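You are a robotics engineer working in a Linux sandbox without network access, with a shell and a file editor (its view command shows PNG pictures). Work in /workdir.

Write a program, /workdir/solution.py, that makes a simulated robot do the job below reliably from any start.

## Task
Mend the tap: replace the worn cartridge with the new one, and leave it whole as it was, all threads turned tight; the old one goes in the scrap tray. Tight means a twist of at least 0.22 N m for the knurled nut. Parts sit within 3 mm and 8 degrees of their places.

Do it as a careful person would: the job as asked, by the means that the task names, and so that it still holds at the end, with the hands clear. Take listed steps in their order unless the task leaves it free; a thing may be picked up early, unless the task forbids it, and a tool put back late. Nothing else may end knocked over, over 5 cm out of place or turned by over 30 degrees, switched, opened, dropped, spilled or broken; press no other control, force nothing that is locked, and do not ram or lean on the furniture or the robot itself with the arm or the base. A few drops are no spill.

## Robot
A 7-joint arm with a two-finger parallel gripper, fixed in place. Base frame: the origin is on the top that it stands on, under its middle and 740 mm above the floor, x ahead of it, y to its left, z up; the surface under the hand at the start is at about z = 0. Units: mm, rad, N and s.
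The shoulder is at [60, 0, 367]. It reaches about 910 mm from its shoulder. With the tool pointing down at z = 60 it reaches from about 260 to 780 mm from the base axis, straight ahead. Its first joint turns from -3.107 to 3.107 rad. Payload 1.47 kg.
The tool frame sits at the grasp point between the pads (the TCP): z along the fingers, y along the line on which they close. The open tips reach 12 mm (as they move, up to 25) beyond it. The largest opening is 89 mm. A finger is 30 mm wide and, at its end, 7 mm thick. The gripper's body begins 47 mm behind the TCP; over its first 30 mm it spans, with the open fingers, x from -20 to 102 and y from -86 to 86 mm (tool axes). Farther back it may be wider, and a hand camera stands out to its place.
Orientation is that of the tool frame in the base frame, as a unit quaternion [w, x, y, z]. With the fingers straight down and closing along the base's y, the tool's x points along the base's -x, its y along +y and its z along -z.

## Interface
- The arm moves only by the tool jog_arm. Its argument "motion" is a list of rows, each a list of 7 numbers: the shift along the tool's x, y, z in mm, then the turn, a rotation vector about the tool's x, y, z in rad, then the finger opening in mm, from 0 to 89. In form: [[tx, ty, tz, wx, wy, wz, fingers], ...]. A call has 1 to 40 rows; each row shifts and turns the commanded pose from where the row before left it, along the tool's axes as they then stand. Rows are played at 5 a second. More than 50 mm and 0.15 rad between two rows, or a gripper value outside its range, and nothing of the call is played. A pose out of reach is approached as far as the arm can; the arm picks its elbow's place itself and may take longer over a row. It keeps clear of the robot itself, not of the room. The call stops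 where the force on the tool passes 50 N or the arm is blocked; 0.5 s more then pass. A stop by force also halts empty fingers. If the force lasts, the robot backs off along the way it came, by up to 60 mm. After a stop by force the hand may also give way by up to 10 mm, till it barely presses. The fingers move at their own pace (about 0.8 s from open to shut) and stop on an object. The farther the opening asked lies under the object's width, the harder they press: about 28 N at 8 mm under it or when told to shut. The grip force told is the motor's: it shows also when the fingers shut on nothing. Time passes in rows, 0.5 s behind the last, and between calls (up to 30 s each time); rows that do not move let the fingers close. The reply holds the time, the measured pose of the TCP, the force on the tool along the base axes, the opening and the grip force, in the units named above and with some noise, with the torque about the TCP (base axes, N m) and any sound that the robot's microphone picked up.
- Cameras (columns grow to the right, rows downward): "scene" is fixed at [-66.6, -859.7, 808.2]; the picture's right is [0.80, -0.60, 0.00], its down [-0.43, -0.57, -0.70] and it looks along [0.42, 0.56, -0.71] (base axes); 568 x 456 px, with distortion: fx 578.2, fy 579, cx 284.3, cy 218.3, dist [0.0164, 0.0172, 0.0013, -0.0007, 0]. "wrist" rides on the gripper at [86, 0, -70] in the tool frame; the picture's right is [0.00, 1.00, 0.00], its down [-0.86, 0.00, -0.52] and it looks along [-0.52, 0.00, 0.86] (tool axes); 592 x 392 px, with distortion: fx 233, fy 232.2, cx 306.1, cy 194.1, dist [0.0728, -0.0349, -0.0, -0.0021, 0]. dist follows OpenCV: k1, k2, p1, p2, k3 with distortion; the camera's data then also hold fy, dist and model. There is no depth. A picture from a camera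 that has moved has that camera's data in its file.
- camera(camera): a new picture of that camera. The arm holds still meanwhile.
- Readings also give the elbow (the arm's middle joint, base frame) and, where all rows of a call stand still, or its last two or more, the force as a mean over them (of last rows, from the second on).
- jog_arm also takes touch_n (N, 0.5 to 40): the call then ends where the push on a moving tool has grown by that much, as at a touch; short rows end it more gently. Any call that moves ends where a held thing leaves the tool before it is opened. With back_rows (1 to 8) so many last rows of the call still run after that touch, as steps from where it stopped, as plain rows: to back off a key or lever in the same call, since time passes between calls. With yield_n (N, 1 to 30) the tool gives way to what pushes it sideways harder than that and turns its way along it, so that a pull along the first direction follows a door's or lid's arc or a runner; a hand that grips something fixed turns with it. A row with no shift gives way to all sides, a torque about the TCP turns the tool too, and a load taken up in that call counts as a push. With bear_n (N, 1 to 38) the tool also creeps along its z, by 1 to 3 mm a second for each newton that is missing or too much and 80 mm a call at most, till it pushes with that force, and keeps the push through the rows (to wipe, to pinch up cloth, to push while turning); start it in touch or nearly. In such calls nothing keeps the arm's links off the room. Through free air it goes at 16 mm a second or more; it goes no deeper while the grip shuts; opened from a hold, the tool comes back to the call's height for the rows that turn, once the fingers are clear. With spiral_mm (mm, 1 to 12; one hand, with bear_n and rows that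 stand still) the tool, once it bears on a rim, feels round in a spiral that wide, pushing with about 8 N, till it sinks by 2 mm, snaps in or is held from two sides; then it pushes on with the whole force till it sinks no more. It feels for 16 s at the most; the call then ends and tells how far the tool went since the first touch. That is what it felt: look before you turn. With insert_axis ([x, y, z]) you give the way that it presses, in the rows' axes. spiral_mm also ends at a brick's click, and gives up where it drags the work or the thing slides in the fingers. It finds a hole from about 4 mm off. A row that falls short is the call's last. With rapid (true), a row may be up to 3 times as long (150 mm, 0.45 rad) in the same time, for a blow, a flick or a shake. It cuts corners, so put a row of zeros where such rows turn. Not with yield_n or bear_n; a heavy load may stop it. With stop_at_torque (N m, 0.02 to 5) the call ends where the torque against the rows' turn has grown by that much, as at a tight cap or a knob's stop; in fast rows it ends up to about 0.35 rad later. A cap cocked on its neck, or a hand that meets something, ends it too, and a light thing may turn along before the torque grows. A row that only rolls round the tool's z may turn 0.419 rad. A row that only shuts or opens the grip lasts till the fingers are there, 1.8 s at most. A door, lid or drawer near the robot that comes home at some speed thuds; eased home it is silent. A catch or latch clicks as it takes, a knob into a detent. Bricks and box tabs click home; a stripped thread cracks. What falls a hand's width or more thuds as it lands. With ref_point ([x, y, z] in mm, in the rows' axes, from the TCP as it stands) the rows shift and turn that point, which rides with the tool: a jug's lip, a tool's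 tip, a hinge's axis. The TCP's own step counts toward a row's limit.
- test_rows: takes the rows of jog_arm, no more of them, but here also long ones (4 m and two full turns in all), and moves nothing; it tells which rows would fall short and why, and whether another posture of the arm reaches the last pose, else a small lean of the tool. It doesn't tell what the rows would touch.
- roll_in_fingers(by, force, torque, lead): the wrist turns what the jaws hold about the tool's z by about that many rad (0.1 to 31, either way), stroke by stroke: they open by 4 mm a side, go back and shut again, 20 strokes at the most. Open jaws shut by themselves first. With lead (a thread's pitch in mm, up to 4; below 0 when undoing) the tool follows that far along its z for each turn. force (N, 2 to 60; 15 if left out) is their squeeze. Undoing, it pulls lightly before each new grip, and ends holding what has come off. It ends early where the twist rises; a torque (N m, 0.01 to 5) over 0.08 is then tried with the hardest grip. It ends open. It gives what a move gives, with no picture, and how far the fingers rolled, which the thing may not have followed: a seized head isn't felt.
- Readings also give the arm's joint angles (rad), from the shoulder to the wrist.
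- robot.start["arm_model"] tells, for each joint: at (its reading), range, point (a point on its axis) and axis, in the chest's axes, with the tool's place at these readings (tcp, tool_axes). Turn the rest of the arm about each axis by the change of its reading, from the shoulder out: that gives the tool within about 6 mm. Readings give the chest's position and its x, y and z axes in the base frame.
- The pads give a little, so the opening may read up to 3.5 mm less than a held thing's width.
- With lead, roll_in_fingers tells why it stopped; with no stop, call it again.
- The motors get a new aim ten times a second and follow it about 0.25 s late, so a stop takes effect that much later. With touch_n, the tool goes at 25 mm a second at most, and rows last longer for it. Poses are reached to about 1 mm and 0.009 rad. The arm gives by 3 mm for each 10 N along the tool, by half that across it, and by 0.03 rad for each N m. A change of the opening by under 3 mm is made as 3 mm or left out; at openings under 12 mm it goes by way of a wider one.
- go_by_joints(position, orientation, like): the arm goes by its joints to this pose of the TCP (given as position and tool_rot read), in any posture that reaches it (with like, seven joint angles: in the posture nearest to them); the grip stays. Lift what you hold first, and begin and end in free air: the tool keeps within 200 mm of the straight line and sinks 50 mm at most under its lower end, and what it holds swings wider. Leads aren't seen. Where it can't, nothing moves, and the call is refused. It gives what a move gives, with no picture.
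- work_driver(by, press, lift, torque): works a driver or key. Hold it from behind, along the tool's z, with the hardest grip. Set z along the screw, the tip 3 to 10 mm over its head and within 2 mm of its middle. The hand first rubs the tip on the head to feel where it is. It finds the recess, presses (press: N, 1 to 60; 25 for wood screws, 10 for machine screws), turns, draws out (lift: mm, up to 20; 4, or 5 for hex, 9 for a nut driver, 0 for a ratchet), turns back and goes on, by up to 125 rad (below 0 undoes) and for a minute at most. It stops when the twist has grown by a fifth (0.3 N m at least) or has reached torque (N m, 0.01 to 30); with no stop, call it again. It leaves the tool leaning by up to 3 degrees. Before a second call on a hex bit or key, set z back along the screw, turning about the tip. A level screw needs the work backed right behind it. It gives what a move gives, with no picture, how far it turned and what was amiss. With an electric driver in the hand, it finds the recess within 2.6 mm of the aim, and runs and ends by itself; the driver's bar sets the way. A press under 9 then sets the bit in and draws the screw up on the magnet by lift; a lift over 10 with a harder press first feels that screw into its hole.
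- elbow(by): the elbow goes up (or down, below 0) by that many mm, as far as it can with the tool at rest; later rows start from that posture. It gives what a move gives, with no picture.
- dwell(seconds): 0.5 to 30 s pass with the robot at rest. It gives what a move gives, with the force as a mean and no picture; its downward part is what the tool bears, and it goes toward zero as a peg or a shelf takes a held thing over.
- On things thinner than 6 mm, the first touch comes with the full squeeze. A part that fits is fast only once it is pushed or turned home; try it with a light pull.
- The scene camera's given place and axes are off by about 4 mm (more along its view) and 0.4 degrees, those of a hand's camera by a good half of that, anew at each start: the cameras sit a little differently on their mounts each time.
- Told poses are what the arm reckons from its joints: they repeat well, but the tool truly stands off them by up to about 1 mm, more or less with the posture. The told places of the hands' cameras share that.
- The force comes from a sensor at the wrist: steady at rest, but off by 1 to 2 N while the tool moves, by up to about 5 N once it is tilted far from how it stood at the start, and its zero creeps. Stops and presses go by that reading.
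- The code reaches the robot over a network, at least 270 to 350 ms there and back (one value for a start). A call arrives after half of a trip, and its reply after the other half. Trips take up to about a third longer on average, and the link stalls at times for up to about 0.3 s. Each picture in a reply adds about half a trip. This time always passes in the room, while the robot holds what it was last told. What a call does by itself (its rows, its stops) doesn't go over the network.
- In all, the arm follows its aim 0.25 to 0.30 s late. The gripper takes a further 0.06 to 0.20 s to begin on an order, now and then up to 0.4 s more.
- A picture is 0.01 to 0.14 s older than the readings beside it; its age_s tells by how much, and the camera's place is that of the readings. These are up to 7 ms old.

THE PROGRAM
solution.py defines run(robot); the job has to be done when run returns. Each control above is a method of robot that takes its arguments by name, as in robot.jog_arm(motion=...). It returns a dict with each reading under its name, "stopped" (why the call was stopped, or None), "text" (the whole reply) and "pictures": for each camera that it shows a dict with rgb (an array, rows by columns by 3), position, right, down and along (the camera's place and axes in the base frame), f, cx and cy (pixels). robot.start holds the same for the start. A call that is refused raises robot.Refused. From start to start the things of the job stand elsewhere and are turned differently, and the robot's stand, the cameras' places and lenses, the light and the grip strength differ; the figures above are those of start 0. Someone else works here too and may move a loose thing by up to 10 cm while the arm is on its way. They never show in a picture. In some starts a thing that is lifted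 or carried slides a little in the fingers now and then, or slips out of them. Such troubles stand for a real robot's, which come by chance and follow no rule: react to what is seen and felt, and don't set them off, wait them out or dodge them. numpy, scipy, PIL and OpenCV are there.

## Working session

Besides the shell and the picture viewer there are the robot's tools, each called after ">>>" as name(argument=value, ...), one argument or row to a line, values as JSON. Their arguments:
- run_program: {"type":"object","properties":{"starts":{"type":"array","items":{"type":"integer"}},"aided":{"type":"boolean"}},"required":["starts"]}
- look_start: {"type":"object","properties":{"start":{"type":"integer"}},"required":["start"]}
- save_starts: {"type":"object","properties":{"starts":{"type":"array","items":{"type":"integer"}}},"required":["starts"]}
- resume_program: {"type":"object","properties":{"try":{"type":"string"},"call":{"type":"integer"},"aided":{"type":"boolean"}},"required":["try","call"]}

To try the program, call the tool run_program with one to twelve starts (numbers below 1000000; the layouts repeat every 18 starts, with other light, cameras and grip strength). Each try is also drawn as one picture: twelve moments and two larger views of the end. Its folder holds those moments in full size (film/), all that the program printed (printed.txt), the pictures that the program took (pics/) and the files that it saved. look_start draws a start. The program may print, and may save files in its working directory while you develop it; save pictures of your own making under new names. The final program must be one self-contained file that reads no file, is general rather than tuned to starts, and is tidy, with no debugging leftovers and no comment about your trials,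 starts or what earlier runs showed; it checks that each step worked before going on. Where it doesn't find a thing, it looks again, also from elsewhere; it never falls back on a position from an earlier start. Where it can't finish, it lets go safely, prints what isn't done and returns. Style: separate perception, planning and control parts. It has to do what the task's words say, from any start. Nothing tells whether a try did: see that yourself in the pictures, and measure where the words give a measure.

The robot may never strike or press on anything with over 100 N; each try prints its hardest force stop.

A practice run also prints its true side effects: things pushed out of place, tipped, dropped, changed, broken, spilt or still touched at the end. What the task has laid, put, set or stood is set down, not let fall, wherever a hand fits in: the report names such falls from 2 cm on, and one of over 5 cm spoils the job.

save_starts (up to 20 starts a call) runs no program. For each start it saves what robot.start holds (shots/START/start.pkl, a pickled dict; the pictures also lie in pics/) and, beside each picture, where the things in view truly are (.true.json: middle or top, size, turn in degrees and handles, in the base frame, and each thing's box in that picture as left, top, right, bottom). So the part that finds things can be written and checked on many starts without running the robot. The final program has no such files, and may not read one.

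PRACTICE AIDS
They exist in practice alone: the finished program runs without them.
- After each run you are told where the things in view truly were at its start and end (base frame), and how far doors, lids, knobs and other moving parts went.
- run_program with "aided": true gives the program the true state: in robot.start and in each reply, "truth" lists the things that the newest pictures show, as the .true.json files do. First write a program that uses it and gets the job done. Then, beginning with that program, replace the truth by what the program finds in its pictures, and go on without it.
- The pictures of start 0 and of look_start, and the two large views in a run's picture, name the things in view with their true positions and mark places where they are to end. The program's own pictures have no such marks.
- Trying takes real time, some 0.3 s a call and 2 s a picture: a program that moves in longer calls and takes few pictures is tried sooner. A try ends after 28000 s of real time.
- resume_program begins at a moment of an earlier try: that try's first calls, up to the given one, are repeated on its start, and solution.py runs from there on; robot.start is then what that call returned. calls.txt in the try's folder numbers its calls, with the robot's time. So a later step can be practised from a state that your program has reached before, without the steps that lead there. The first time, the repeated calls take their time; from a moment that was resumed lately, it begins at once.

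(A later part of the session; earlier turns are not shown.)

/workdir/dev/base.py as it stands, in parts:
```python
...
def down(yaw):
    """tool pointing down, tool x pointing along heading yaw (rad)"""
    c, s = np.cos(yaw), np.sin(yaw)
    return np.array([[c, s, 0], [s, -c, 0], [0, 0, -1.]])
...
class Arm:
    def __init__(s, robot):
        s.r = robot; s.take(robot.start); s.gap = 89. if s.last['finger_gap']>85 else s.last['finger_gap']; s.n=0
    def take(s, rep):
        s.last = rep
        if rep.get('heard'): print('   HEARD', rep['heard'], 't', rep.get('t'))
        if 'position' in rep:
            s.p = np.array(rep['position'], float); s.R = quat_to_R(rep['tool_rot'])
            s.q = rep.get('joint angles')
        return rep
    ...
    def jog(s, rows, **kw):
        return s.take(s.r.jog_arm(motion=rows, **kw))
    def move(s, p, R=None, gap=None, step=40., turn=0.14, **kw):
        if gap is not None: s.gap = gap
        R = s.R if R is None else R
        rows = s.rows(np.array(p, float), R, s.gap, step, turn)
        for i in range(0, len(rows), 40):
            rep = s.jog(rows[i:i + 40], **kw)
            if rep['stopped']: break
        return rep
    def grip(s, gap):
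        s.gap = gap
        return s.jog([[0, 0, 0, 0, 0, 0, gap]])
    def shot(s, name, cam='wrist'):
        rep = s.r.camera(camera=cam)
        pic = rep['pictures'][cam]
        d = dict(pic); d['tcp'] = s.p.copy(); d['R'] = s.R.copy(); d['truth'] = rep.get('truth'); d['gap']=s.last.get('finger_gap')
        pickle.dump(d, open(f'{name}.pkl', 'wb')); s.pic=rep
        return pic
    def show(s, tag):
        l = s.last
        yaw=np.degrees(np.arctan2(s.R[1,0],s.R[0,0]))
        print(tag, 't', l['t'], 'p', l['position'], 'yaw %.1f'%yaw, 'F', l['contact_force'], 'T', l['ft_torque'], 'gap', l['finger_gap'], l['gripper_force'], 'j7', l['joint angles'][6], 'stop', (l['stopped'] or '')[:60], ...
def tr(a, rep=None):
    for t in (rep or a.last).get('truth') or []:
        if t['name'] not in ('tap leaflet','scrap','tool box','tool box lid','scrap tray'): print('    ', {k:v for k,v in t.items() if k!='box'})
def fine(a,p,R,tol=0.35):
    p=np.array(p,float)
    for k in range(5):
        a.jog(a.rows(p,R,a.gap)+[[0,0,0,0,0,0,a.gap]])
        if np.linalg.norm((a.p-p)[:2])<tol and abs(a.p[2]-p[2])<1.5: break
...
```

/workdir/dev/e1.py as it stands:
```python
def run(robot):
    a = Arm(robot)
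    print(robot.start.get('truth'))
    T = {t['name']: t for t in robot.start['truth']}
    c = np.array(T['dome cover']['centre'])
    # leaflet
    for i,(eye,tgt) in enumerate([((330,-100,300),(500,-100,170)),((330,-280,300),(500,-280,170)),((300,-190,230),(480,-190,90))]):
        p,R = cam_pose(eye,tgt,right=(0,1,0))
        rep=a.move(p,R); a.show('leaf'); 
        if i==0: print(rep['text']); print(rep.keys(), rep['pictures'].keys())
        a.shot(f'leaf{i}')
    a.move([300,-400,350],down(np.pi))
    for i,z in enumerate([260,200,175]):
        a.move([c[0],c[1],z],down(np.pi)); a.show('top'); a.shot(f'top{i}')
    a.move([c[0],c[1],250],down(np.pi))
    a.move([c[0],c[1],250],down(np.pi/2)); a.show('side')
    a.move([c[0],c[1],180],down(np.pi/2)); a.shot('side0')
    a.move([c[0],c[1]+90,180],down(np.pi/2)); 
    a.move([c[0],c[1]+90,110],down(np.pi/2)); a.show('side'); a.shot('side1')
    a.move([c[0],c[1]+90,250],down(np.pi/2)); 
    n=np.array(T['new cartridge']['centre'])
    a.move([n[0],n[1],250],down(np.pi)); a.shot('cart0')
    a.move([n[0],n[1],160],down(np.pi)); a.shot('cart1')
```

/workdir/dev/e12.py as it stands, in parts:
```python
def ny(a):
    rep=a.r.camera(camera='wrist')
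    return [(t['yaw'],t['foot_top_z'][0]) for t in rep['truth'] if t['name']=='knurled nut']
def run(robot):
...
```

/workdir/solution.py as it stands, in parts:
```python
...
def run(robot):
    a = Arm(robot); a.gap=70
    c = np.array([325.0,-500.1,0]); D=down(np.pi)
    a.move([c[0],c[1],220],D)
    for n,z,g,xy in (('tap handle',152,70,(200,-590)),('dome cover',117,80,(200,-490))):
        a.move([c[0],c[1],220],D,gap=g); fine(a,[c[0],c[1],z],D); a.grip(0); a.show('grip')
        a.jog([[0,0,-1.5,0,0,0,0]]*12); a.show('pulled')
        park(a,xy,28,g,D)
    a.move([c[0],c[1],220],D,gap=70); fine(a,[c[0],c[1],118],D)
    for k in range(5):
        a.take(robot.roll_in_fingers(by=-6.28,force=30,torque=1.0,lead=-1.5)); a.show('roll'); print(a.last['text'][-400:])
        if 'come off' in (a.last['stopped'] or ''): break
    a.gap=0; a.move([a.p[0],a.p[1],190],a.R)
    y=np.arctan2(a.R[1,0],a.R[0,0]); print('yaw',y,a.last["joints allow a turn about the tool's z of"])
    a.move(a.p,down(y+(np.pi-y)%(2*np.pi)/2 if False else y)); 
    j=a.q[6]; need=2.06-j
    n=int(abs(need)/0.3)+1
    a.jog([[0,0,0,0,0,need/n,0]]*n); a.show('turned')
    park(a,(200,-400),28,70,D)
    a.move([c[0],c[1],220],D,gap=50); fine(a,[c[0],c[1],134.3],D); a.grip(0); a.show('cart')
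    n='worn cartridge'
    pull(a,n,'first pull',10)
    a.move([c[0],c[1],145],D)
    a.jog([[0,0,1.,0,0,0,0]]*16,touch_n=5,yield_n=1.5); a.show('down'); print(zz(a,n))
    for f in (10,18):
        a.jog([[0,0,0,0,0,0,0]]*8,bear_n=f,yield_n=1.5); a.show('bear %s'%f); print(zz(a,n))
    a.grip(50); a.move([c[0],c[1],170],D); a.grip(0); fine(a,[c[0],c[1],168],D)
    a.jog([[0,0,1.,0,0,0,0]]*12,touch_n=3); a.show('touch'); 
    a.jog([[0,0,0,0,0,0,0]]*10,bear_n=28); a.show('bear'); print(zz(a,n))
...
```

View /tmp/m.png

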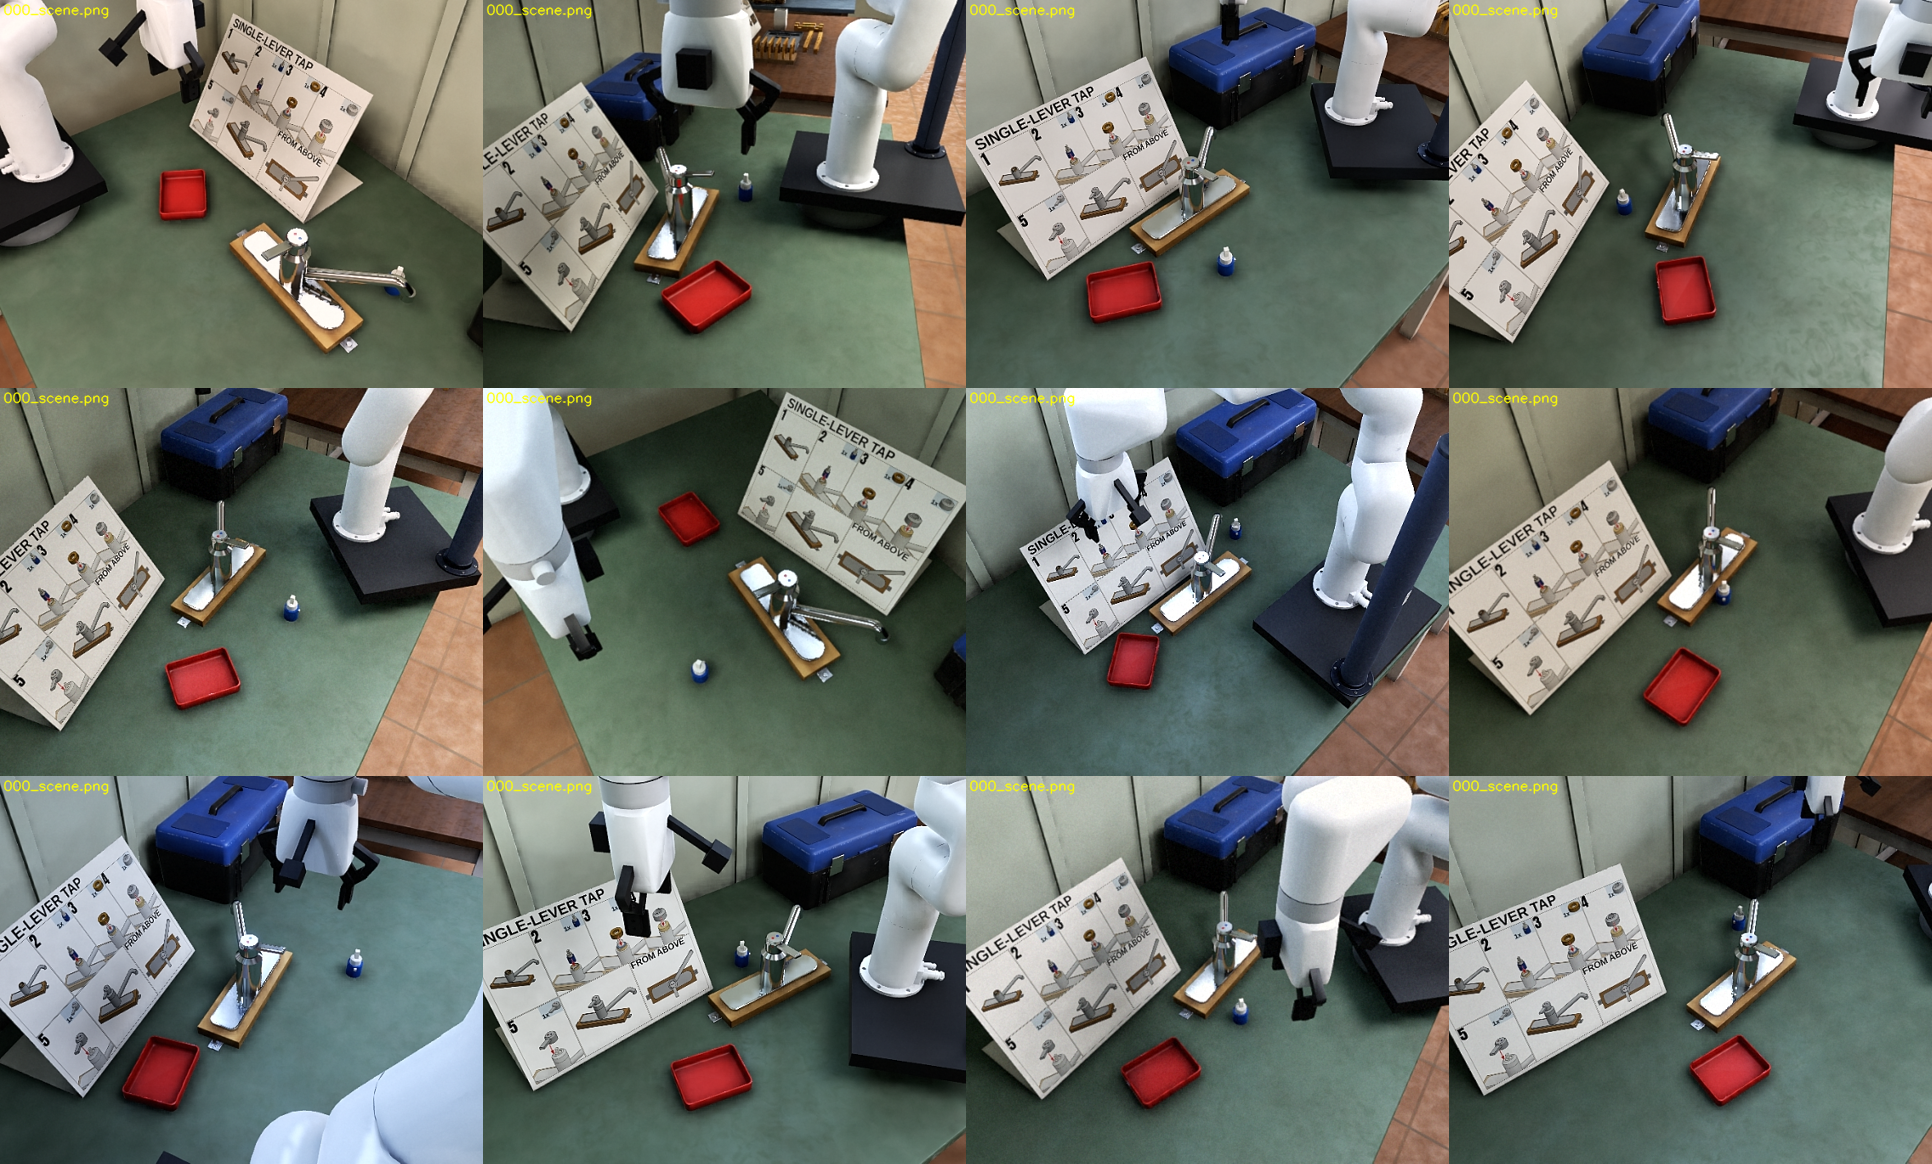

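```bash
cd /workdir; cat > dev/e17.py <<'EOF'
J1=np.array([60.,0.])
def wrap(a): return (a+np.pi)%(2*np.pi)-np.pi
def head(p): return np.arctan2(p[1]-J1[1],p[0]-J1[0])
def yawof(R): return np.arctan2(R[1,0],R[0,0])
def travel(a,p,yaw,step=40):
    p=np.array(p,float)
    j_to=wrap(head(p)-yaw); est=wrap(head(p)-head(a.p))-(j_to-a.q[6])
    dy=wrap(yaw-yawof(a.R)); dy+=2*np.pi*np.round((est-dy)/(2*np.pi))
    n=int(max(1,np.ceil(np.linalg.norm(p-a.p)/step),np.ceil(abs(dy)/0.13)))
    rows=[];p0=a.p.copy();R0=a.R.copy();y0=yawof(a.R);pp=p0;RR=R0
    for k in range(1,n+1):
        pk=p0+(p-p0)*k/n; Rk=down(y0+dy*k/n)
        rows.append([*map(float,RR.T@(pk-pp)),*map(float,Rot.from_matrix(RR.T@Rk).as_rotvec()),float(a.gap)]); pp,RR=pk,Rk
    for i in range(0,n,40):
        rep=a.jog(rows[i:i+40])
        if rep['stopped']: print('   STOP',rep['stopped']); return False
    return True
class Lost(Exception): pass
def run(robot):
    a = Arm(robot); W={}; k=[0]
    def upd(rep):
        for t in rep.get('truth') or []:
            o=W.get(t['name'])
            if o and 'centre' in t and t['name']!=held[0] and t['name']!=held[1] and np.linalg.norm(np.subtract(o['centre'],t['centre']))>4: print('   MOVED',t['name'],o['centre'],o['yaw'],'->',t['centre'],t['yaw'],t['tilt'],'t',rep.get('t'))
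            W[t['name']]=t
    held=[None,None]
    def look(tag,cam='wrist'):
        k[0]+=1; a.shot('%02d_%s'%(k[0],tag.replace(' ','_')),cam); upd(a.pic)
    def inhand(n,tag):
        look(tag); t=W[n]; print('  ',tag,n,'rel',(a.R.T@(np.array(t['centre'])-a.p)).round(1),'yaw',round(np.degrees(wrap(np.radians(t['yaw']-90)-yawof(a.R)))),'tilt',t['tilt'],'gap',a.last['finger_gap'],a.last['gripper_force'],'t',a.last['t'])
    def chk(n):
        if a.last['stopped'] and 'changed by' not in a.last['stopped']: print('   STOP',a.last['stopped'])
        if a.last['finger_gap']<15 or 'left' in (a.last['stopped'] or ''):
            a.show('LOST'); a.take(robot.dwell(seconds=2)); a.grip(80); a.move([a.p[0],a.p[1],330],a.R); look('lost'); look('lost','scene'); print(W[n]); raise Lost()
    upd(robot.start)
    c=np.array(W['dome cover']['centre'],float); phi=np.radians(W['dome cover']['yaw']-90); c[2]=0
    f=np.array([np.cos(phi),np.sin(phi),0]); s=np.array([-f[1],f[0],0]); Z=np.array([0,0,1.])
    travel(a,c+330*Z,phi); look('top')
    print(robot.test_rows(motion=[[0,0,100,0,0,0,50],[900,0,0,0,0,0,50]]))
    spots=[]
    cand=[c+df*f+ds*s for df in range(110,300,20) for ds in range(-260,261,20)]
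    cand.sort(key=lambda p:np.linalg.norm(p-c))
    for p in cand:
        if not 290<np.linalg.norm(p[:2]-J1)<680: continue
        if any(np.linalg.norm(p-q)<95 for q in spots): continue
        if 'new cartridge' in W and np.linalg.norm(p[:2]-W['new cartridge']['centre'][:2])<130: continue
        if np.linalg.norm(p[:2]-W['scrap tray']['centre'][:2])<130: continue
        spots.append(p)
        if len(spots)==3: break
    print('spots',spots)
    def carry(n,p,yaw,z):
        a.move([a.p[0],a.p[1],215],a.R); chk(n); inhand(n,'up')
        travel(a,[p[0],p[1],215],yaw); chk(n); inhand(n,'over')
        a.move([p[0],p[1],z+14],down(yaw)); chk(n); inhand(n,'low')
        a.jog([[0,0,1.5,0,0,0,0]]*30,touch_n=3); a.show('down'); a.grip(70); a.move([p[0],p[1],215],a.R); look('parked'); print('  ',W[n]); held[1]=None;held[0]=None
    def pick(n,z,g,yaw):
        for i in range(3):
            t=W[n]; p=np.array(t['centre'],float)
            y=np.radians(t['yaw']-90)
            if n=='tap handle': p-=27.5*np.array([np.cos(y),np.sin(y),0]); yaw=y
            a.gap=g; a.move([a.p[0],a.p[1],215],a.R); travel(a,[p[0],p[1],215],yaw); look('hover')
            if np.linalg.norm(np.subtract(W[n]['centre'],t['centre']))<3: break
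        a.move([p[0],p[1],z+50],down(yaw)); look('near')
        fine(a,[p[0],p[1],z],down(yaw)); look('open'); a.grip(0); held[0]=n; inhand(n,'grip')
    try:
        for i,(n,z,g) in enumerate((('tap handle',152,70),('dome cover',117,80))):
            pick(n,z,g,phi); a.jog([[0,0,-1.5,0,0,0,0]]*12); chk(n)
            y=phi if abs(wrap(head(spots[i])-phi))<2.8 else phi+0.6
            carry(n,spots[i],y,28)
        a.gap=70; travel(a,c+215*Z,phi); look('nut'); fine(a,c+118*Z,down(phi)); held[0]='knurled nut'
        for kk in range(5):
            a.take(robot.roll_in_fingers(by=-6.28,force=30,torque=1.0,lead=-1.5)); a.show('roll')
            if a.last['stopped']: break
        a.gap=0; carry('knurled nut',spots[2],head(spots[2])+2.2,28)
        pick('worn cartridge',134.3,50,phi); p=W['scrap tray']['centre']; a.move([a.p[0],a.p[1],180],a.R,step=10); chk('worn cartridge')
        carry('worn cartridge',p,phi if abs(wrap(head(p)-phi))<2.8 else phi+0.6,67)
        for i,(n,z,g) in enumerate((('knurled nut',27,70),('dome cover',27,80),('tap handle',29.5,70))):
            p=spots[2-i]
            pick(n,z,g,head(p)+2.2); carry(n,p,yawof(a.R),28)
        if 'new cartridge' in W:
            p=np.array(W['new cartridge']['centre'],float); p[2]=0
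            if 270<np.linalg.norm(p[:2]-J1)<690 and (p-c)@f>100:
                pick('new cartridge',62.5,50,head(p)+2.2); carry('new cartridge',a.p,yawof(a.R),63)
    except Lost: pass
EOF
cat dev/base.py dev/e17.py > solution.py
```

```text
(no output)
```

>>> run_program(
  starts=[2,4,5,8,10,14],
  aided=true,
)

```text
start 2: the program ran to its end; ended at 353 s after 178 calls; force stops 0; side effects: none; picture: runs/018_start2/film.png
truly, at the start (base frame, mm): new cartridge middle [366.0, 421.0, 33.0], turned -74.0 degrees; dome cover middle [442.0, 265.0, 104.0], turned -135.0 degrees; tap handle middle [423.0, 285.0, 138.0], turned -135.0 degrees; scrap top [560.0, 487.0, 4.0], turned -163.0 degrees; tap leaflet middle [649.0, 236.0, 133.0], turned -131.0 degrees; tool box lid middle [318.0, -247.0, 167.0], turned to -0.0 degrees (shut 0.0, open 105.0)
truly, at the end (base frame, mm): new cartridge middle [366.0, 421.0, 33.0], turned -74.0 degrees; knurled nut middle [195.0, 258.0, 8.0], turned 98.0 degrees; dome cover middle [234.0, 362.0, 14.0], turned -130.0 degrees; tap handle middle [295.0, 303.0, 16.0], turned -142.0 degrees; worn cartridge middle [560.0, 487.0, 37.0], turned -135.0 degrees; scrap top [560.0, 487.0, 4.0], turned -163.0 degrees; scrap tray middle [560.0, 487.0, 13.0], turned -163.0 degrees; tap leaflet middle [649.0, 236.0, 133.0], turned -131.0 degrees
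truly, parts that move: tool box lid turns from 0 (shut) to 105 (open) degrees: -0 at the start, -0 to -0 on the way, -0 at the end
yaw 180 tilt 0 gap 46.1 28.5 t 262.5
down t 266.2 p [195.1, 259.2, 27.2] yaw -171.7 F [0.1, -0.3, 1.6] T [-0.03, 0.02, -0.02] gap 46.1 27.6 j7 -3.068 stop stopped in row 12: the force on the tool changed by as much  
   {'name': 'knurled nut', 'centre': [195.0, 258.0, 8.0], 'size': [46.0, 46.0, 16.0], 'yaw': 98.0, 'tilt': 0, 'foot_top_z': [0.0, 16.0]}
   grip dome cover rel [-1.1  0.7  8.5] yaw -52 tilt 11 gap 55.7 27.5 t 282.4
   MOVED tap handle [287.0, 312.0, 12.0] -140.0 -> [291.0, 308.0, 16.0] -141.0 0 t None
   up dome cover rel [-1.3  0.6  8.8] yaw -52 tilt 11 gap 55.7 27.6 t 284.7
   over dome cover rel [-0.8  0.7  8.7] yaw -52 tilt 11 gap 55.7 27.3 t 286.3
   low dome cover rel [0.1 0.4 8.6] yaw -52 tilt 11 gap 55.7 27.9 t 288.6
down t 292.3 p [237.1, 357.0, 27.5] yaw -169.9 F [-0.2, 0.2, 0.8] T [-0.04, -0.03, -0.02] gap 55.7 28.0 j7 -2.923 stop stopped in row 12: the force on the tool changed by as much  
   MOVED tap handle [290.0, 309.0, 15.0] -142.0 -> [288.0, 312.0, 12.0] -142.0 24 t None
   {'name': 'dome cover', 'centre': [238.0, 358.0, 19.0], 'size': [53.0, 53.0, 28.0], 'yaw': -132.0, 'tilt': 11, 'foot_top_z': [0.0, 38.0]}
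   grip tap handle rel [28.  -0.6 17.1] yaw 0 tilt 24 gap 39.7 27.6 t 311.1
   MOVED dome cover [237.0, 358.0, 19.0] -132.0 -> [234.0, 362.0, 14.0] -130.0 0 t None
   up tap handle rel [27.9  0.6 17.6] yaw 0 tilt 24 gap 39.7 27.8 t 313.6
   over tap handle rel [27.2 -0.5 16.8] yaw 0 tilt 24 gap 39.7 27.6 t 315.1
   low tap handle rel [27.5 -1.1 17.2] yaw 0 tilt 23 gap 39.7 28.2 t 317.6
down t 321.0 p [307.6, 286.5, 28.9] yaw 127.8 F [0.0, 0.4, 0.5] T [-0.06, -0.03, -0.02] gap 39.7 28.2 j7 -0.613 stop stopped in row 10: the force on the tool changed by as much  
   {'name': 'tap handle', 'centre': [295.0, 303.0, 16.0], 'size': [40.0, 95.0, 32.0], 'yaw': -142.0, 'tilt': 0, 'foot_top_z': [0.0, 32.0]}
   grip new cartridge rel [-0.1 -0.5 29.6] yaw 16 tilt 0 gap 23.7 28.1 t 339.6
   up new cartridge rel [-0.2 -0.4 29.6] yaw 16 tilt 0 gap 23.7 28.1 t 341.7
   over new cartridge rel [-0.5 -0.1 29.9] yaw 16 tilt 0 gap 23.7 27.9 t 343.3
   low new cartridge rel [ 0.2 -0.5 28.8] yaw 17 tilt 0 gap 23.7 28.1 t 345.4
down t 348.9 p [366.5, 421.7, 62.4] yaw -179.7 F [-0.3, 0.4, 0.6] T [-0.04, -0.07, -0.02] gap 23.7 27.7 j7 -1.623 stop stopped in row 11: the force on the tool changed by as much  
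   {'name': 'new cartridge', 'centre': [366.0, 421.0, 33.0], 'size': [33.0, 36.0, 66.0], 'yaw': -74.0, 'tilt': 0, 'foot_top_z': [0.0, 66.0]}

start 4: the program ran to its end; ended at 333 s after 157 calls; force stops 0; side effects: none; picture: runs/018_start4/film.png
truly, at the start (base frame, mm): new cartridge middle [272.0, 160.0, 33.0], turned -128.0 degrees; dome cover middle [407.0, 18.0, 104.0], turned -135.0 degrees; tap handle middle [387.0, 37.0, 138.0], turned -135.0 degrees; scrap top [496.0, 285.0, 4.0], turned -172.0 degrees; tool box lid middle [282.0, -494.0, 167.0], turned to -0.0 degrees (shut 0.0, open 105.0)
truly, at the end (base frame, mm): new cartridge middle [272.0, 160.0, 33.0], turned -128.0 degrees; knurled nut middle [372.0, 363.0, 8.0], turned 86.0 degrees; dome cover middle [359.0, 266.0, 14.0], turned -135.0 degrees; tap handle middle [396.0, 201.0, 16.0], turned -141.0 degrees; worn cartridge middle [495.0, 283.0, 37.0], turned -136.0 degrees; scrap top [496.0, 285.0, 4.0], turned -172.0 degrees; scrap tray middle [496.0, 285.0, 13.0], turned -172.0 degrees; tap leaflet middle [736.0, 105.0, 133.0], turned -123.0 degrees
truly, parts that move: tool box lid turns from 0 (shut) to 105 (open) degrees: -0 at the start, -0 to -0 on the way, -0 at the end
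artridge rel [-0.4 -0.7 29.8] yaw -1 tilt 0 gap 23.9 28.1 t 236.4
   low worn cartridge rel [ 0.5 -1.3 29.7] yaw -1 tilt 1 gap 23.9 27.9 t 238.6
down t 242.3 p [496.0, 283.7, 66.6] yaw 134.8 F [0.1, 0.0, 0.0] T [0.02, -0.01, 0.01] gap 23.9 27.9 j7 -1.543 stop stopped in row 12: the force on the tool changed by as much  
   {'name': 'worn cartridge', 'centre': [495.0, 283.0, 37.0], 'size': [33.0, 36.0, 66.0], 'yaw': -136.0, 'tilt': 0, 'foot_top_z': [4.0, 70.0]}
   grip knurled nut rel [-0.1 -0.4 18.2] yaw 179 tilt 0 gap 45.9 27.6 t 261.4
   up knurled nut rel [-0.6  0.  18.6] yaw 180 tilt 0 gap 45.9 27.8 t 263.8
   over knurled nut rel [-0.6 -0.9 18.3] yaw 179 tilt 0 gap 45.9 27.8 t 265.4
   low knurled nut rel [-0.6 -1.  19.2] yaw 179 tilt 0 gap 45.9 28.0 t 267.9
down t 271.7 p [371.4, 363.7, 26.3] yaw 175.5 F [0.0, -0.2, -0.2] T [0.0, 0.03, 0.01] gap 45.9 28.0 j7 -1.796 stop stopped in row 12: the force on the tool changed by as much  
   {'name': 'knurled nut', 'centre': [372.0, 363.0, 8.0], 'size': [46.0, 46.0, 16.0], 'yaw': 86.0, 'tilt': 0, 'foot_top_z': [0.0, 16.0]}
   MOVED tap handle [394.0, 200.0, 16.0] -135.0 -> [399.0, 198.0, 16.0] -141.0 0 t None
   grip dome cover rel [-0.3 -1.1 13.2] yaw -33 tilt 0 gap 53.6 27.7 t 289.9
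   up dome cover rel [-0.8 -0.3 12.8] yaw -33 tilt 0 gap 53.6 27.9 t 292.4
   over dome cover rel [-0.1 -0.9 13.9] yaw -33 tilt 0 gap 53.6 27.7 t 294.0
   low dome cover rel [ 0.1 -1.9 13.8] yaw -33 tilt 0 gap 53.6 27.6 t 296.4
down t 300.2 p [358.7, 266.8, 27.2] yaw 167.8 F [-0.1, 0.2, -0.7] T [0.0, -0.02, 0.01] gap 53.6 28.0 j7 -1.728 stop stopped in row 12: the force on the tool changed by as much  
   MOVED tap handle [399.0, 199.0, 16.0] -145.0 -> [401.0, 194.0, 16.0] -141.0 0 t None
   {'name': 'dome cover', 'centre': [359.0, 266.0, 14.0], 'size': [53.0, 53.0, 28.0], 'yaw': -135.0, 'tilt': 0, 'foot_top_z': [0.0, 28.0]}
   grip tap handle rel [27.9 -0.7 14.5] yaw 0 tilt 0 gap 39.7 28.2 t 318.9
   up tap handle rel [28.6 -0.1 14.1] yaw 0 tilt 0 gap 39.7 28.2 t 321.2
   over tap handle rel [28.2 -0.7 13.6] yaw 0 tilt 0 gap 39.7 28.0 t 322.8
   low tap handle rel [28.2 -1.1 16.2] yaw 0 tilt 3 gap 39.7 28.5 t 325.2
down t 328.5 p [414.0, 180.5, 31.5] yaw 128.7 F [-0.1, 0.0, -0.1] T [0.01, 0.02, 0.02] gap 39.7 28.1 j7 -1.295 stop stopped in row 9: the force on the tool changed by as much a 
   {'name': 'tap handle', 'centre': [396.0, 201.0, 16.0], 'size': [40.0, 95.0, 32.0], 'yaw': -141.0, 'tilt': 0, 'foot_top_z': [0.0, 32.0]}

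start 5: the program crashed; ended at 4 s after 3 calls; force stops 0; side effects: none; picture: runs/018_start5/film.png
truly, at the start (base frame, mm): new cartridge middle [117.0, -524.0, 33.0], turned 123.0 degrees; dome cover middle [325.0, -500.0, 104.0], turned -90.0 degrees; tap handle middle [298.0, -500.0, 138.0], turned -90.0 degrees; scrap top [286.0, -171.0, 4.0], turned -87.0 degrees
truly, at the end (base frame, mm): new cartridge middle [117.0, -524.0, 33.0], turned 123.0 degrees; dome cover middle [325.0, -500.0, 104.0], turned -90.0 degrees; tap handle middle [298.0, -500.0, 138.0], turned -90.0 degrees; scrap top [286.0, -171.0, 4.0], turned -87.0 degrees; tap leaflet middle [550.0, -388.0, 133.0], turned -74.0 degrees
{'stopped': None, 'text': 'would fall short: row 2 (row 2: the arm is stretched; short by 122.0 mm and 0.0 rad; no clear posture reaches the last pose from here)', 'would fall short': 'row 2 (row 2: the arm is stretched; short by 122.0 mm and 0.0 rad; no clear posture reaches the last pose from here)', 'truth': [{'name': 'new cartridge', 'centre': [117.0, -524.0, 33.0], 'size': [33.0, 36.0, 66.0], 'yaw': 123.0, 'tilt': 0, 'foot_top_z': [0.0, 66.0]}, {'name': 'dome cover', 'centre': [325.0, -500.0, 104.0], 'size': [53.0, 53.0, 28.0], 'yaw': -90.0, 'tilt': 0, 'foot_top_z': [90.0, 118.0]}, {'name': 'tap handle', 'centre': [298.0, -500.0, 138.0], 'size': [40.0, 95.0, 32.0], 'yaw': -90.0, 'tilt': 0, 'foot_top_z': [122.0, 154.0]}, {'name': 'scrap', 'top': [286.0, -171.0, 4.0], 'size': [124.0, 94.0], 'yaw': -87.0}, {'name': 'tap leaflet', 'centre': [550.0, -388.0, 133.0], 'size': [420.0, 193.0, 265.0], 'yaw': -74.0, 'tilt': 0, 'foot_top_z': [0.0, 265.0]}], 'pictures': {}}
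Traceback (most recent call last):
  File "solution.py", line 123, in run
    if np.linalg.norm(p[:2]-W['scrap tray']['centre'][:2])<130: continue
                            ~^^^^^^^^^^^^^^
KeyError: 'scrap tray'

start 8: the program ran to its end; ended at 245 s after 97 calls; force stops 0; side effects: none; picture: runs/018_start8/film.png
truly, at the start (base frame, mm): new cartridge middle [706.0, 92.0, 33.0], turned -73.0 degrees; dome cover middle [550.0, 275.0, 104.0], turned 0.0 degrees; tap handle middle [550.0, 248.0, 138.0], turned 0.0 degrees; scrap top [297.0, 328.0, 4.0], turned 9.0 degrees; scrap tray middle [297.0, 328.0, 13.0], turned 9.0 degrees
truly, at the end (base frame, mm): new cartridge middle [706.0, 92.0, 33.0], turned -73.0 degrees; knurled nut middle [533.0, 45.0, 8.0], turned 43.0 degrees; dome cover middle [450.0, 165.0, 14.0], turned 0.0 degrees; tap handle middle [552.0, 145.0, 16.0], turned 0.0 degrees; worn cartridge middle [298.0, 330.0, 37.0], turned 0.0 degrees
0.03, 0.0] gap 52.3 27.7 j7 1.063 stop stopped in row 12: the force on the tool changed by as much  
   {'name': 'dome cover', 'centre': [450.0, 165.0, 14.0], 'size': [53.0, 53.0, 28.0], 'yaw': 0.0, 'tilt': 0, 'foot_top_z': [0.0, 28.0]}
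roll t 92.6 p [550.0, 275.3, 119.6] yaw 90.3 F [-0.4, -0.1, 0.1] T [0.02, -0.05, 0.0] gap 69.4 0.1 j7 -1.04 stop  
roll t 130.4 p [550.2, 275.5, 122.0] yaw 90.6 F [0.0, 0.0, -0.1] T [0.0, 0.0, -0.01] gap 69.4 0.1 j7 -0.962 stop  
roll t 167.4 p [550.1, 274.8, 123.3] yaw 90.8 F [-0.1, -0.1, 0.2] T [0.02, -0.01, 0.0] gap 69.4 0.0 j7 -0.923 stop  
roll t 175.8 p [550.4, 274.6, 128.5] yaw -139.0 F [-0.2, -0.1, -0.4] T [0.03, -0.03, -0.02] gap 46.0 27.6 j7 -2.955 stop it has come off its thread and is still held 
   up knurled nut rel [-0.2 -0.4 18.8] yaw -180 tilt 1 gap 46.0 27.9 t 177.3
   over knurled nut rel [-0.4 -0.  23.4] yaw -180 tilt 0 gap 46.0 28.0 t 181.1
   low knurled nut rel [ 0.1 -0.8 23.3] yaw 180 tilt 0 gap 46.0 27.5 t 183.5
down t 186.8 p [551.1, 65.4, 32.0] yaw 133.3 F [-0.5, -0.8, 1.0] T [0.03, -0.05, 0.0] gap 46.0 27.8 j7 -1.841 stop stopped in row 10: the force on the tool changed by as much  
   MOVED tap handle [551.0, 137.0, 14.0] -1.0 -> [552.0, 145.0, 16.0] 0.0 0 t None
   {'name': 'knurled nut', 'centre': [551.0, 65.0, 8.0], 'size': [46.0, 46.0, 16.0], 'yaw': 43.0, 'tilt': 0, 'foot_top_z': [0.0, 16.0]}
   grip worn cartridge rel [-0.1 -0.2 28.9] yaw 0 tilt 0 gap 24.2 28.2 t 204.4
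   up worn cartridge rel [-0.8 -0.8 28.1] yaw 0 tilt 0 gap 24.2 28.1 t 207.8
   over worn cartridge rel [-0.6 -0.6 28.4] yaw 0 tilt 0 gap 24.2 27.7 t 210.7
   low worn cartridge rel [-0.6 -0.9 29. ] yaw 0 tilt 0 gap 24.2 27.6 t 213.1
down t 216.9 p [297.6, 328.9, 66.0] yaw -89.8 F [-0.5, -0.1, 0.6] T [0.02, -0.06, -0.01] gap 24.2 27.8 j7 2.702 stop stopped in row 12: the force on the tool changed by as much  
   {'name': 'worn cartridge', 'centre': [298.0, 330.0, 37.0], 'size': [33.0, 36.0, 66.0], 'yaw': 0.0, 'tilt': 0, 'foot_top_z': [4.0, 70.0]}
   grip knurled nut rel [-0.1  0.1 18.6] yaw 179 tilt 0 gap 46.0 27.2 t 235.3
   STOP stopped in row 5: the held thing left the tool; the commanded pose is now the measured one
LOST t 237.6 p [550.3, 64.9, 191.3] yaw 133.6 F [-0.5, -0.3, 0.4] T [0.04, -0.08, -0.01] gap 1.6 1.6 j7 -2.213 stop stopped in row 5: the held thing left the tool; the commande 
{'name': 'knurled nut', 'centre': [533.0, 45.0, 8.0], 'size': [46.0, 46.0, 16.0], 'yaw': 43.0, 'tilt': 0, 'foot_top_z': [0.0, 16.0]}

start 10: the program ran to its end; ended at 206 s after 62 calls; force stops 0; side effects: none; picture: runs/018_start10/film.png
truly, at the start (base frame, mm): new cartridge middle [433.0, 123.0, 33.0], turned 1.0 degrees; dome cover middle [442.0, -18.0, 104.0], turned -135.0 degrees; tap handle middle [423.0, 2.0, 138.0], turned -135.0 degrees; scrap top [618.0, 232.0, 4.0], turned -154.0 degrees; scrap tray middle [618.0, 232.0, 13.0], turned -154.0 degrees
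truly, at the end (base frame, mm): new cartridge middle [433.0, 123.0, 33.0], turned 1.0 degrees; knurled nut middle [442.0, -18.0, 104.0], turned 68.0 degrees; dome cover middle [379.0, 242.0, 14.0], turned -135.0 degrees; tap handle middle [288.0, 192.0, 16.0], turned -135.0 degrees; worn cartridge middle [441.0, -16.0, 105.0], turned -135.0 degrees; scrap top [618.0, 232.0, 4.0], turned -154.0 degrees; tap leaflet middle [761.0, 31.0, 133.0], turned -137.0 degrees; scrap tray middle [618.0, 232.0, 13.0], turned -154.0 degrees
ame': 'scrap tray', 'centre': [618.0, 232.0, 13.0], 'size': [130.0, 100.0, 25.0], 'yaw': -154.0, 'tilt': 0, 'foot_top_z': [0.0, 25.0]}], 'pictures': {}}
spots [array([307.64971157, 172.91883092,   0.        ]), array([378.36038969, 243.62950904,   0.        ]), array([477.35533906, 257.77164466,   0.        ])]
   grip tap handle rel [27.9  0.2 14.8] yaw 0 tilt 0 gap 39.6 27.9 t 17.3
   HEARD pop t 21.1
   up tap handle rel [27.7  0.4 14. ] yaw 0 tilt 0 gap 39.6 28.4 t 22.4
   over tap handle rel [28.5  0.3 14.2] yaw 0 tilt 0 gap 39.6 28.0 t 25.2
   low tap handle rel [28.3 -0.8 13.6] yaw 0 tilt 0 gap 39.6 27.8 t 27.7
down t 31.0 p [307.5, 172.2, 30.3] yaw 134.9 F [0.5, -0.1, 0.2] T [0.02, 0.03, 0.0] gap 39.6 28.0 j7 -1.613 stop stopped in row 10: the force on the tool changed by as much  
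   {'name': 'tap handle', 'centre': [288.0, 192.0, 16.0], 'size': [40.0, 95.0, 32.0], 'yaw': -135.0, 'tilt': 0, 'foot_top_z': [0.0, 32.0]}
   grip dome cover rel [-0.3 -0.5 13.5] yaw 0 tilt 0 gap 52.5 28.2 t 45.4
   HEARD pop t 49.2
   up dome cover rel [ 0.5  0.5 13.1] yaw 0 tilt 0 gap 52.5 27.5 t 50.8
   over dome cover rel [-0.7 -0.3 13.4] yaw 0 tilt 0 gap 52.5 28.1 t 53.8
   low dome cover rel [-0.7 -0.7 13.4] yaw 0 tilt 0 gap 52.5 27.7 t 56.2
down t 60.0 p [379.5, 242.0, 27.6] yaw 134.8 F [0.0, -0.2, -0.1] T [0.0, -0.04, 0.0] gap 52.5 27.4 j7 -1.588 stop stopped in row 12: the force on the tool changed by as much  
   {'name': 'dome cover', 'centre': [379.0, 242.0, 14.0], 'size': [53.0, 53.0, 28.0], 'yaw': -135.0, 'tilt': 0, 'foot_top_z': [0.0, 28.0]}
roll t 108.0 p [441.7, -17.1, 119.7] yaw 134.5 F [0.1, -0.1, -0.4] T [0.02, 0.02, 0.0] gap 68.4 0.0 j7 -2.4 stop  
roll t 143.2 p [441.8, -16.8, 121.1] yaw 134.7 F [0.1, -0.1, -0.2] T [0.01, 0.01, -0.02] gap 69.6 0.0 j7 -2.36 stop  
roll t 177.8 p [441.7, -17.0, 122.5] yaw 134.7 F [0.1, -0.1, -0.6] T [0.02, 0.02, -0.01] gap 69.6 0.2 j7 -2.356 stop  
roll t 196.5 p [441.1, -17.1, 127.9] yaw 154.7 F [0.2, -0.1, -0.8] T [0.01, 0.03, -0.01] gap 45.9 27.9 j7 -2.704 stop it has come off its thread and is still held 
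   STOP stopped in row 3: the held thing left the tool; the commanded pose is now the measured one
LOST t 198.1 p [440.7, -16.8, 215.9] yaw 154.7 F [0.0, -0.1, -0.3] T [0.01, 0.01, -0.02] gap 27.6 2.0 j7 -2.786 stop stopped in row 3: the held thing left the tool; the commande 
{'name': 'knurled nut', 'centre': [442.0, -18.0, 104.0], 'size': [46.0, 46.0, 16.0], 'yaw': 68.0, 'tilt': 0, 'foot_top_z': [96.0, 112.0]}

start 14: the program ran to its end; ended at 347 s after 161 calls; force stops 0; side effects: none; picture: runs/018_start14/film.png
truly, at the start (base frame, mm): new cartridge middle [278.0, -158.0, 33.0], turned 60.0 degrees; dome cover middle [442.0, -18.0, 104.0], turned -135.0 degrees; tap handle middle [423.0, 2.0, 138.0], turned -135.0 degrees; scrap top [680.0, 165.0, 4.0], turned -119.0 degrees
truly, at the end (base frame, mm): new cartridge middle [278.0, -158.0, 33.0], turned 60.0 degrees; knurled nut middle [321.0, 157.0, 8.0], turned 67.0 degrees; dome cover middle [434.0, 130.0, 14.0], turned -135.0 degrees; tap handle middle [343.0, 77.0, 16.0], turned -130.0 degrees; worn cartridge middle [680.0, 166.0, 37.0], turned -135.0 degrees; scrap top [680.0, 165.0, 4.0], turned -119.0 degrees; scrap tray middle [680.0, 165.0, 13.0], turned -119.0 degrees; tap leaflet middle [794.0, -3.0, 133.0], turned -131.0 degrees
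.0, 16.0]}
   grip worn cartridge rel [ 0.2 -0.1 29.1] yaw 0 tilt 0 gap 24.1 28.0 t 238.7
   up worn cartridge rel [ 0.5 -0.4 27.4] yaw 0 tilt 0 gap 24.1 27.7 t 242.3
   over worn cartridge rel [ 1.8  0.5 28.4] yaw 0 tilt 1 gap 24.1 28.3 t 245.4
   low worn cartridge rel [ 0.5 -0.  29.2] yaw 0 tilt 1 gap 24.1 28.5 t 247.9
down t 252.0 p [680.6, 166.0, 66.3] yaw 135.1 F [0.3, -0.4, 0.3] T [0.07, 0.04, 0.0] gap 24.1 28.0 j7 -1.847 stop stopped in row 13: the force on the tool changed by as much  
   {'name': 'worn cartridge', 'centre': [680.0, 166.0, 37.0], 'size': [33.0, 36.0, 66.0], 'yaw': -135.0, 'tilt': 0, 'foot_top_z': [4.0, 70.0]}
   grip knurled nut rel [-0.1 -0.4 18.9] yaw -180 tilt 0 gap 45.9 27.4 t 272.7
   up knurled nut rel [-0.3 -0.8 19.1] yaw -180 tilt 0 gap 45.9 27.7 t 275.7
   over knurled nut rel [-0.1 -0.8 19. ] yaw -180 tilt 0 gap 45.9 27.8 t 277.4
   low knurled nut rel [ 0.4 -0.6 18.2] yaw -180 tilt 0 gap 45.9 27.4 t 280.2
down t 284.1 p [321.1, 157.5, 27.0] yaw 156.9 F [0.2, -0.5, 0.5] T [0.09, 0.06, 0.01] gap 45.9 27.4 j7 -1.299 stop stopped in row 12: the force on the tool changed by as much  
   {'name': 'knurled nut', 'centre': [321.0, 157.0, 8.0], 'size': [46.0, 46.0, 16.0], 'yaw': 67.0, 'tilt': 0, 'foot_top_z': [0.0, 16.0]}
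   grip dome cover rel [-0.3 -0.3 13.8] yaw -10 tilt 0 gap 53.7 27.7 t 300.5
   up dome cover rel [-0.3 -0.9 12.7] yaw -10 tilt 0 gap 53.7 27.3 t 303.0
   over dome cover rel [-0.1 -0.5 14.1] yaw -10 tilt 0 gap 53.7 27.7 t 304.7
   low dome cover rel [ 0.5 -0.6 13.3] yaw -10 tilt 0 gap 53.7 27.9 t 307.2
down t 311.0 p [435.0, 129.1, 27.5] yaw 145.1 F [0.6, -0.4, 0.3] T [0.09, 0.08, 0.0] gap 53.7 27.5 j7 -1.508 stop stopped in row 12: the force on the tool changed by as much  
   {'name': 'dome cover', 'centre': [434.0, 130.0, 14.0], 'size': [53.0, 53.0, 28.0], 'yaw': -135.0, 'tilt': 0, 'foot_top_z': [0.0, 28.0]}
   grip tap handle rel [27.3 -0.1 13.6] yaw 0 tilt 0 gap 39.4 27.7 t 330.3
   up tap handle rel [27.4  0.1 14.1] yaw 0 tilt 0 gap 39.4 27.2 t 333.1
   over tap handle rel [27.  -0.6 13.4] yaw 0 tilt 0 gap 39.4 27.9 t 334.9
   low tap handle rel [27.3  0.2 13.5] yaw 0 tilt 0 gap 39.4 27.5 t 338.1
down t 341.8 p [363.7, 60.2, 29.6] yaw 140.1 F [0.1, -0.4, 1.2] T [0.09, 0.08, 0.0] gap 39.4 27.8 j7 -1.346 stop stopped in row 11: the force on the tool changed by as much  
   {'name': 'tap handle', 'centre': [343.0, 77.0, 16.0], 'size': [40.0, 95.0, 32.0], 'yaw': -130.0, 'tilt': 0, 'foot_top_z': [0.0, 32.0]}
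```

```bash
cd /workdir; for d in runs/018*; do echo == $d; grep -E "MOVED|STOP|LOST|HEARD|Error|Trace" $d/printed.txt | cut -c1-250; done
```

```text
== runs/018_start10
   HEARD pop t 21.1
   HEARD pop t 49.2
   STOP stopped in row 3: the held thing left the tool; the commanded pose is now the measured one
LOST t 198.1 p [440.7, -16.8, 215.9] yaw 154.7 F [0.0, -0.1, -0.3] T [0.01, 0.01, -0.02] gap 27.6 2.0 j7 -2.786 stop stopped in row 3: the held thing left the tool; the commande 
== runs/018_start14
   HEARD pop t 23.5
   HEARD pop t 58.1
== runs/018_start2
   HEARD pop t 20.1
   HEARD pop t 51.0
   MOVED tap handle [289.0, 307.0, 16.0] -135.0 -> [286.0, 310.0, 13.0] -136.0 18 t None
   MOVED tap handle [287.0, 312.0, 12.0] -140.0 -> [291.0, 308.0, 16.0] -141.0 0 t None
   MOVED tap handle [290.0, 309.0, 15.0] -142.0 -> [288.0, 312.0, 12.0] -142.0 24 t None
   MOVED dome cover [237.0, 358.0, 19.0] -132.0 -> [234.0, 362.0, 14.0] -130.0 0 t None
== runs/018_start4
   HEARD pop t 21.1
   HEARD pop t 59.2
   MOVED tap handle [394.0, 200.0, 16.0] -135.0 -> [399.0, 198.0, 16.0] -141.0 0 t None
   MOVED tap handle [399.0, 199.0, 16.0] -145.0 -> [401.0, 194.0, 16.0] -141.0 0 t None
== runs/018_start5
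Traceback (most recent call last):
KeyError: 'scrap tray'
== runs/018_start8
   HEARD pop t 21.5
   HEARD pop t 48.6
   MOVED tap handle [551.0, 137.0, 14.0] -1.0 -> [552.0, 145.0, 16.0] 0.0 0 t None
   STOP stopped in row 5: the held thing left the tool; the commanded pose is now the measured one
LOST t 237.6 p [550.3, 64.9, 191.3] yaw 133.6 F [-0.5, -0.3, 0.4] T [0.04, -0.08, -0.01] gap 1.6 1.6 j7 -2.213 stop stopped in row 5: the held thing left the tool; the commande 
```

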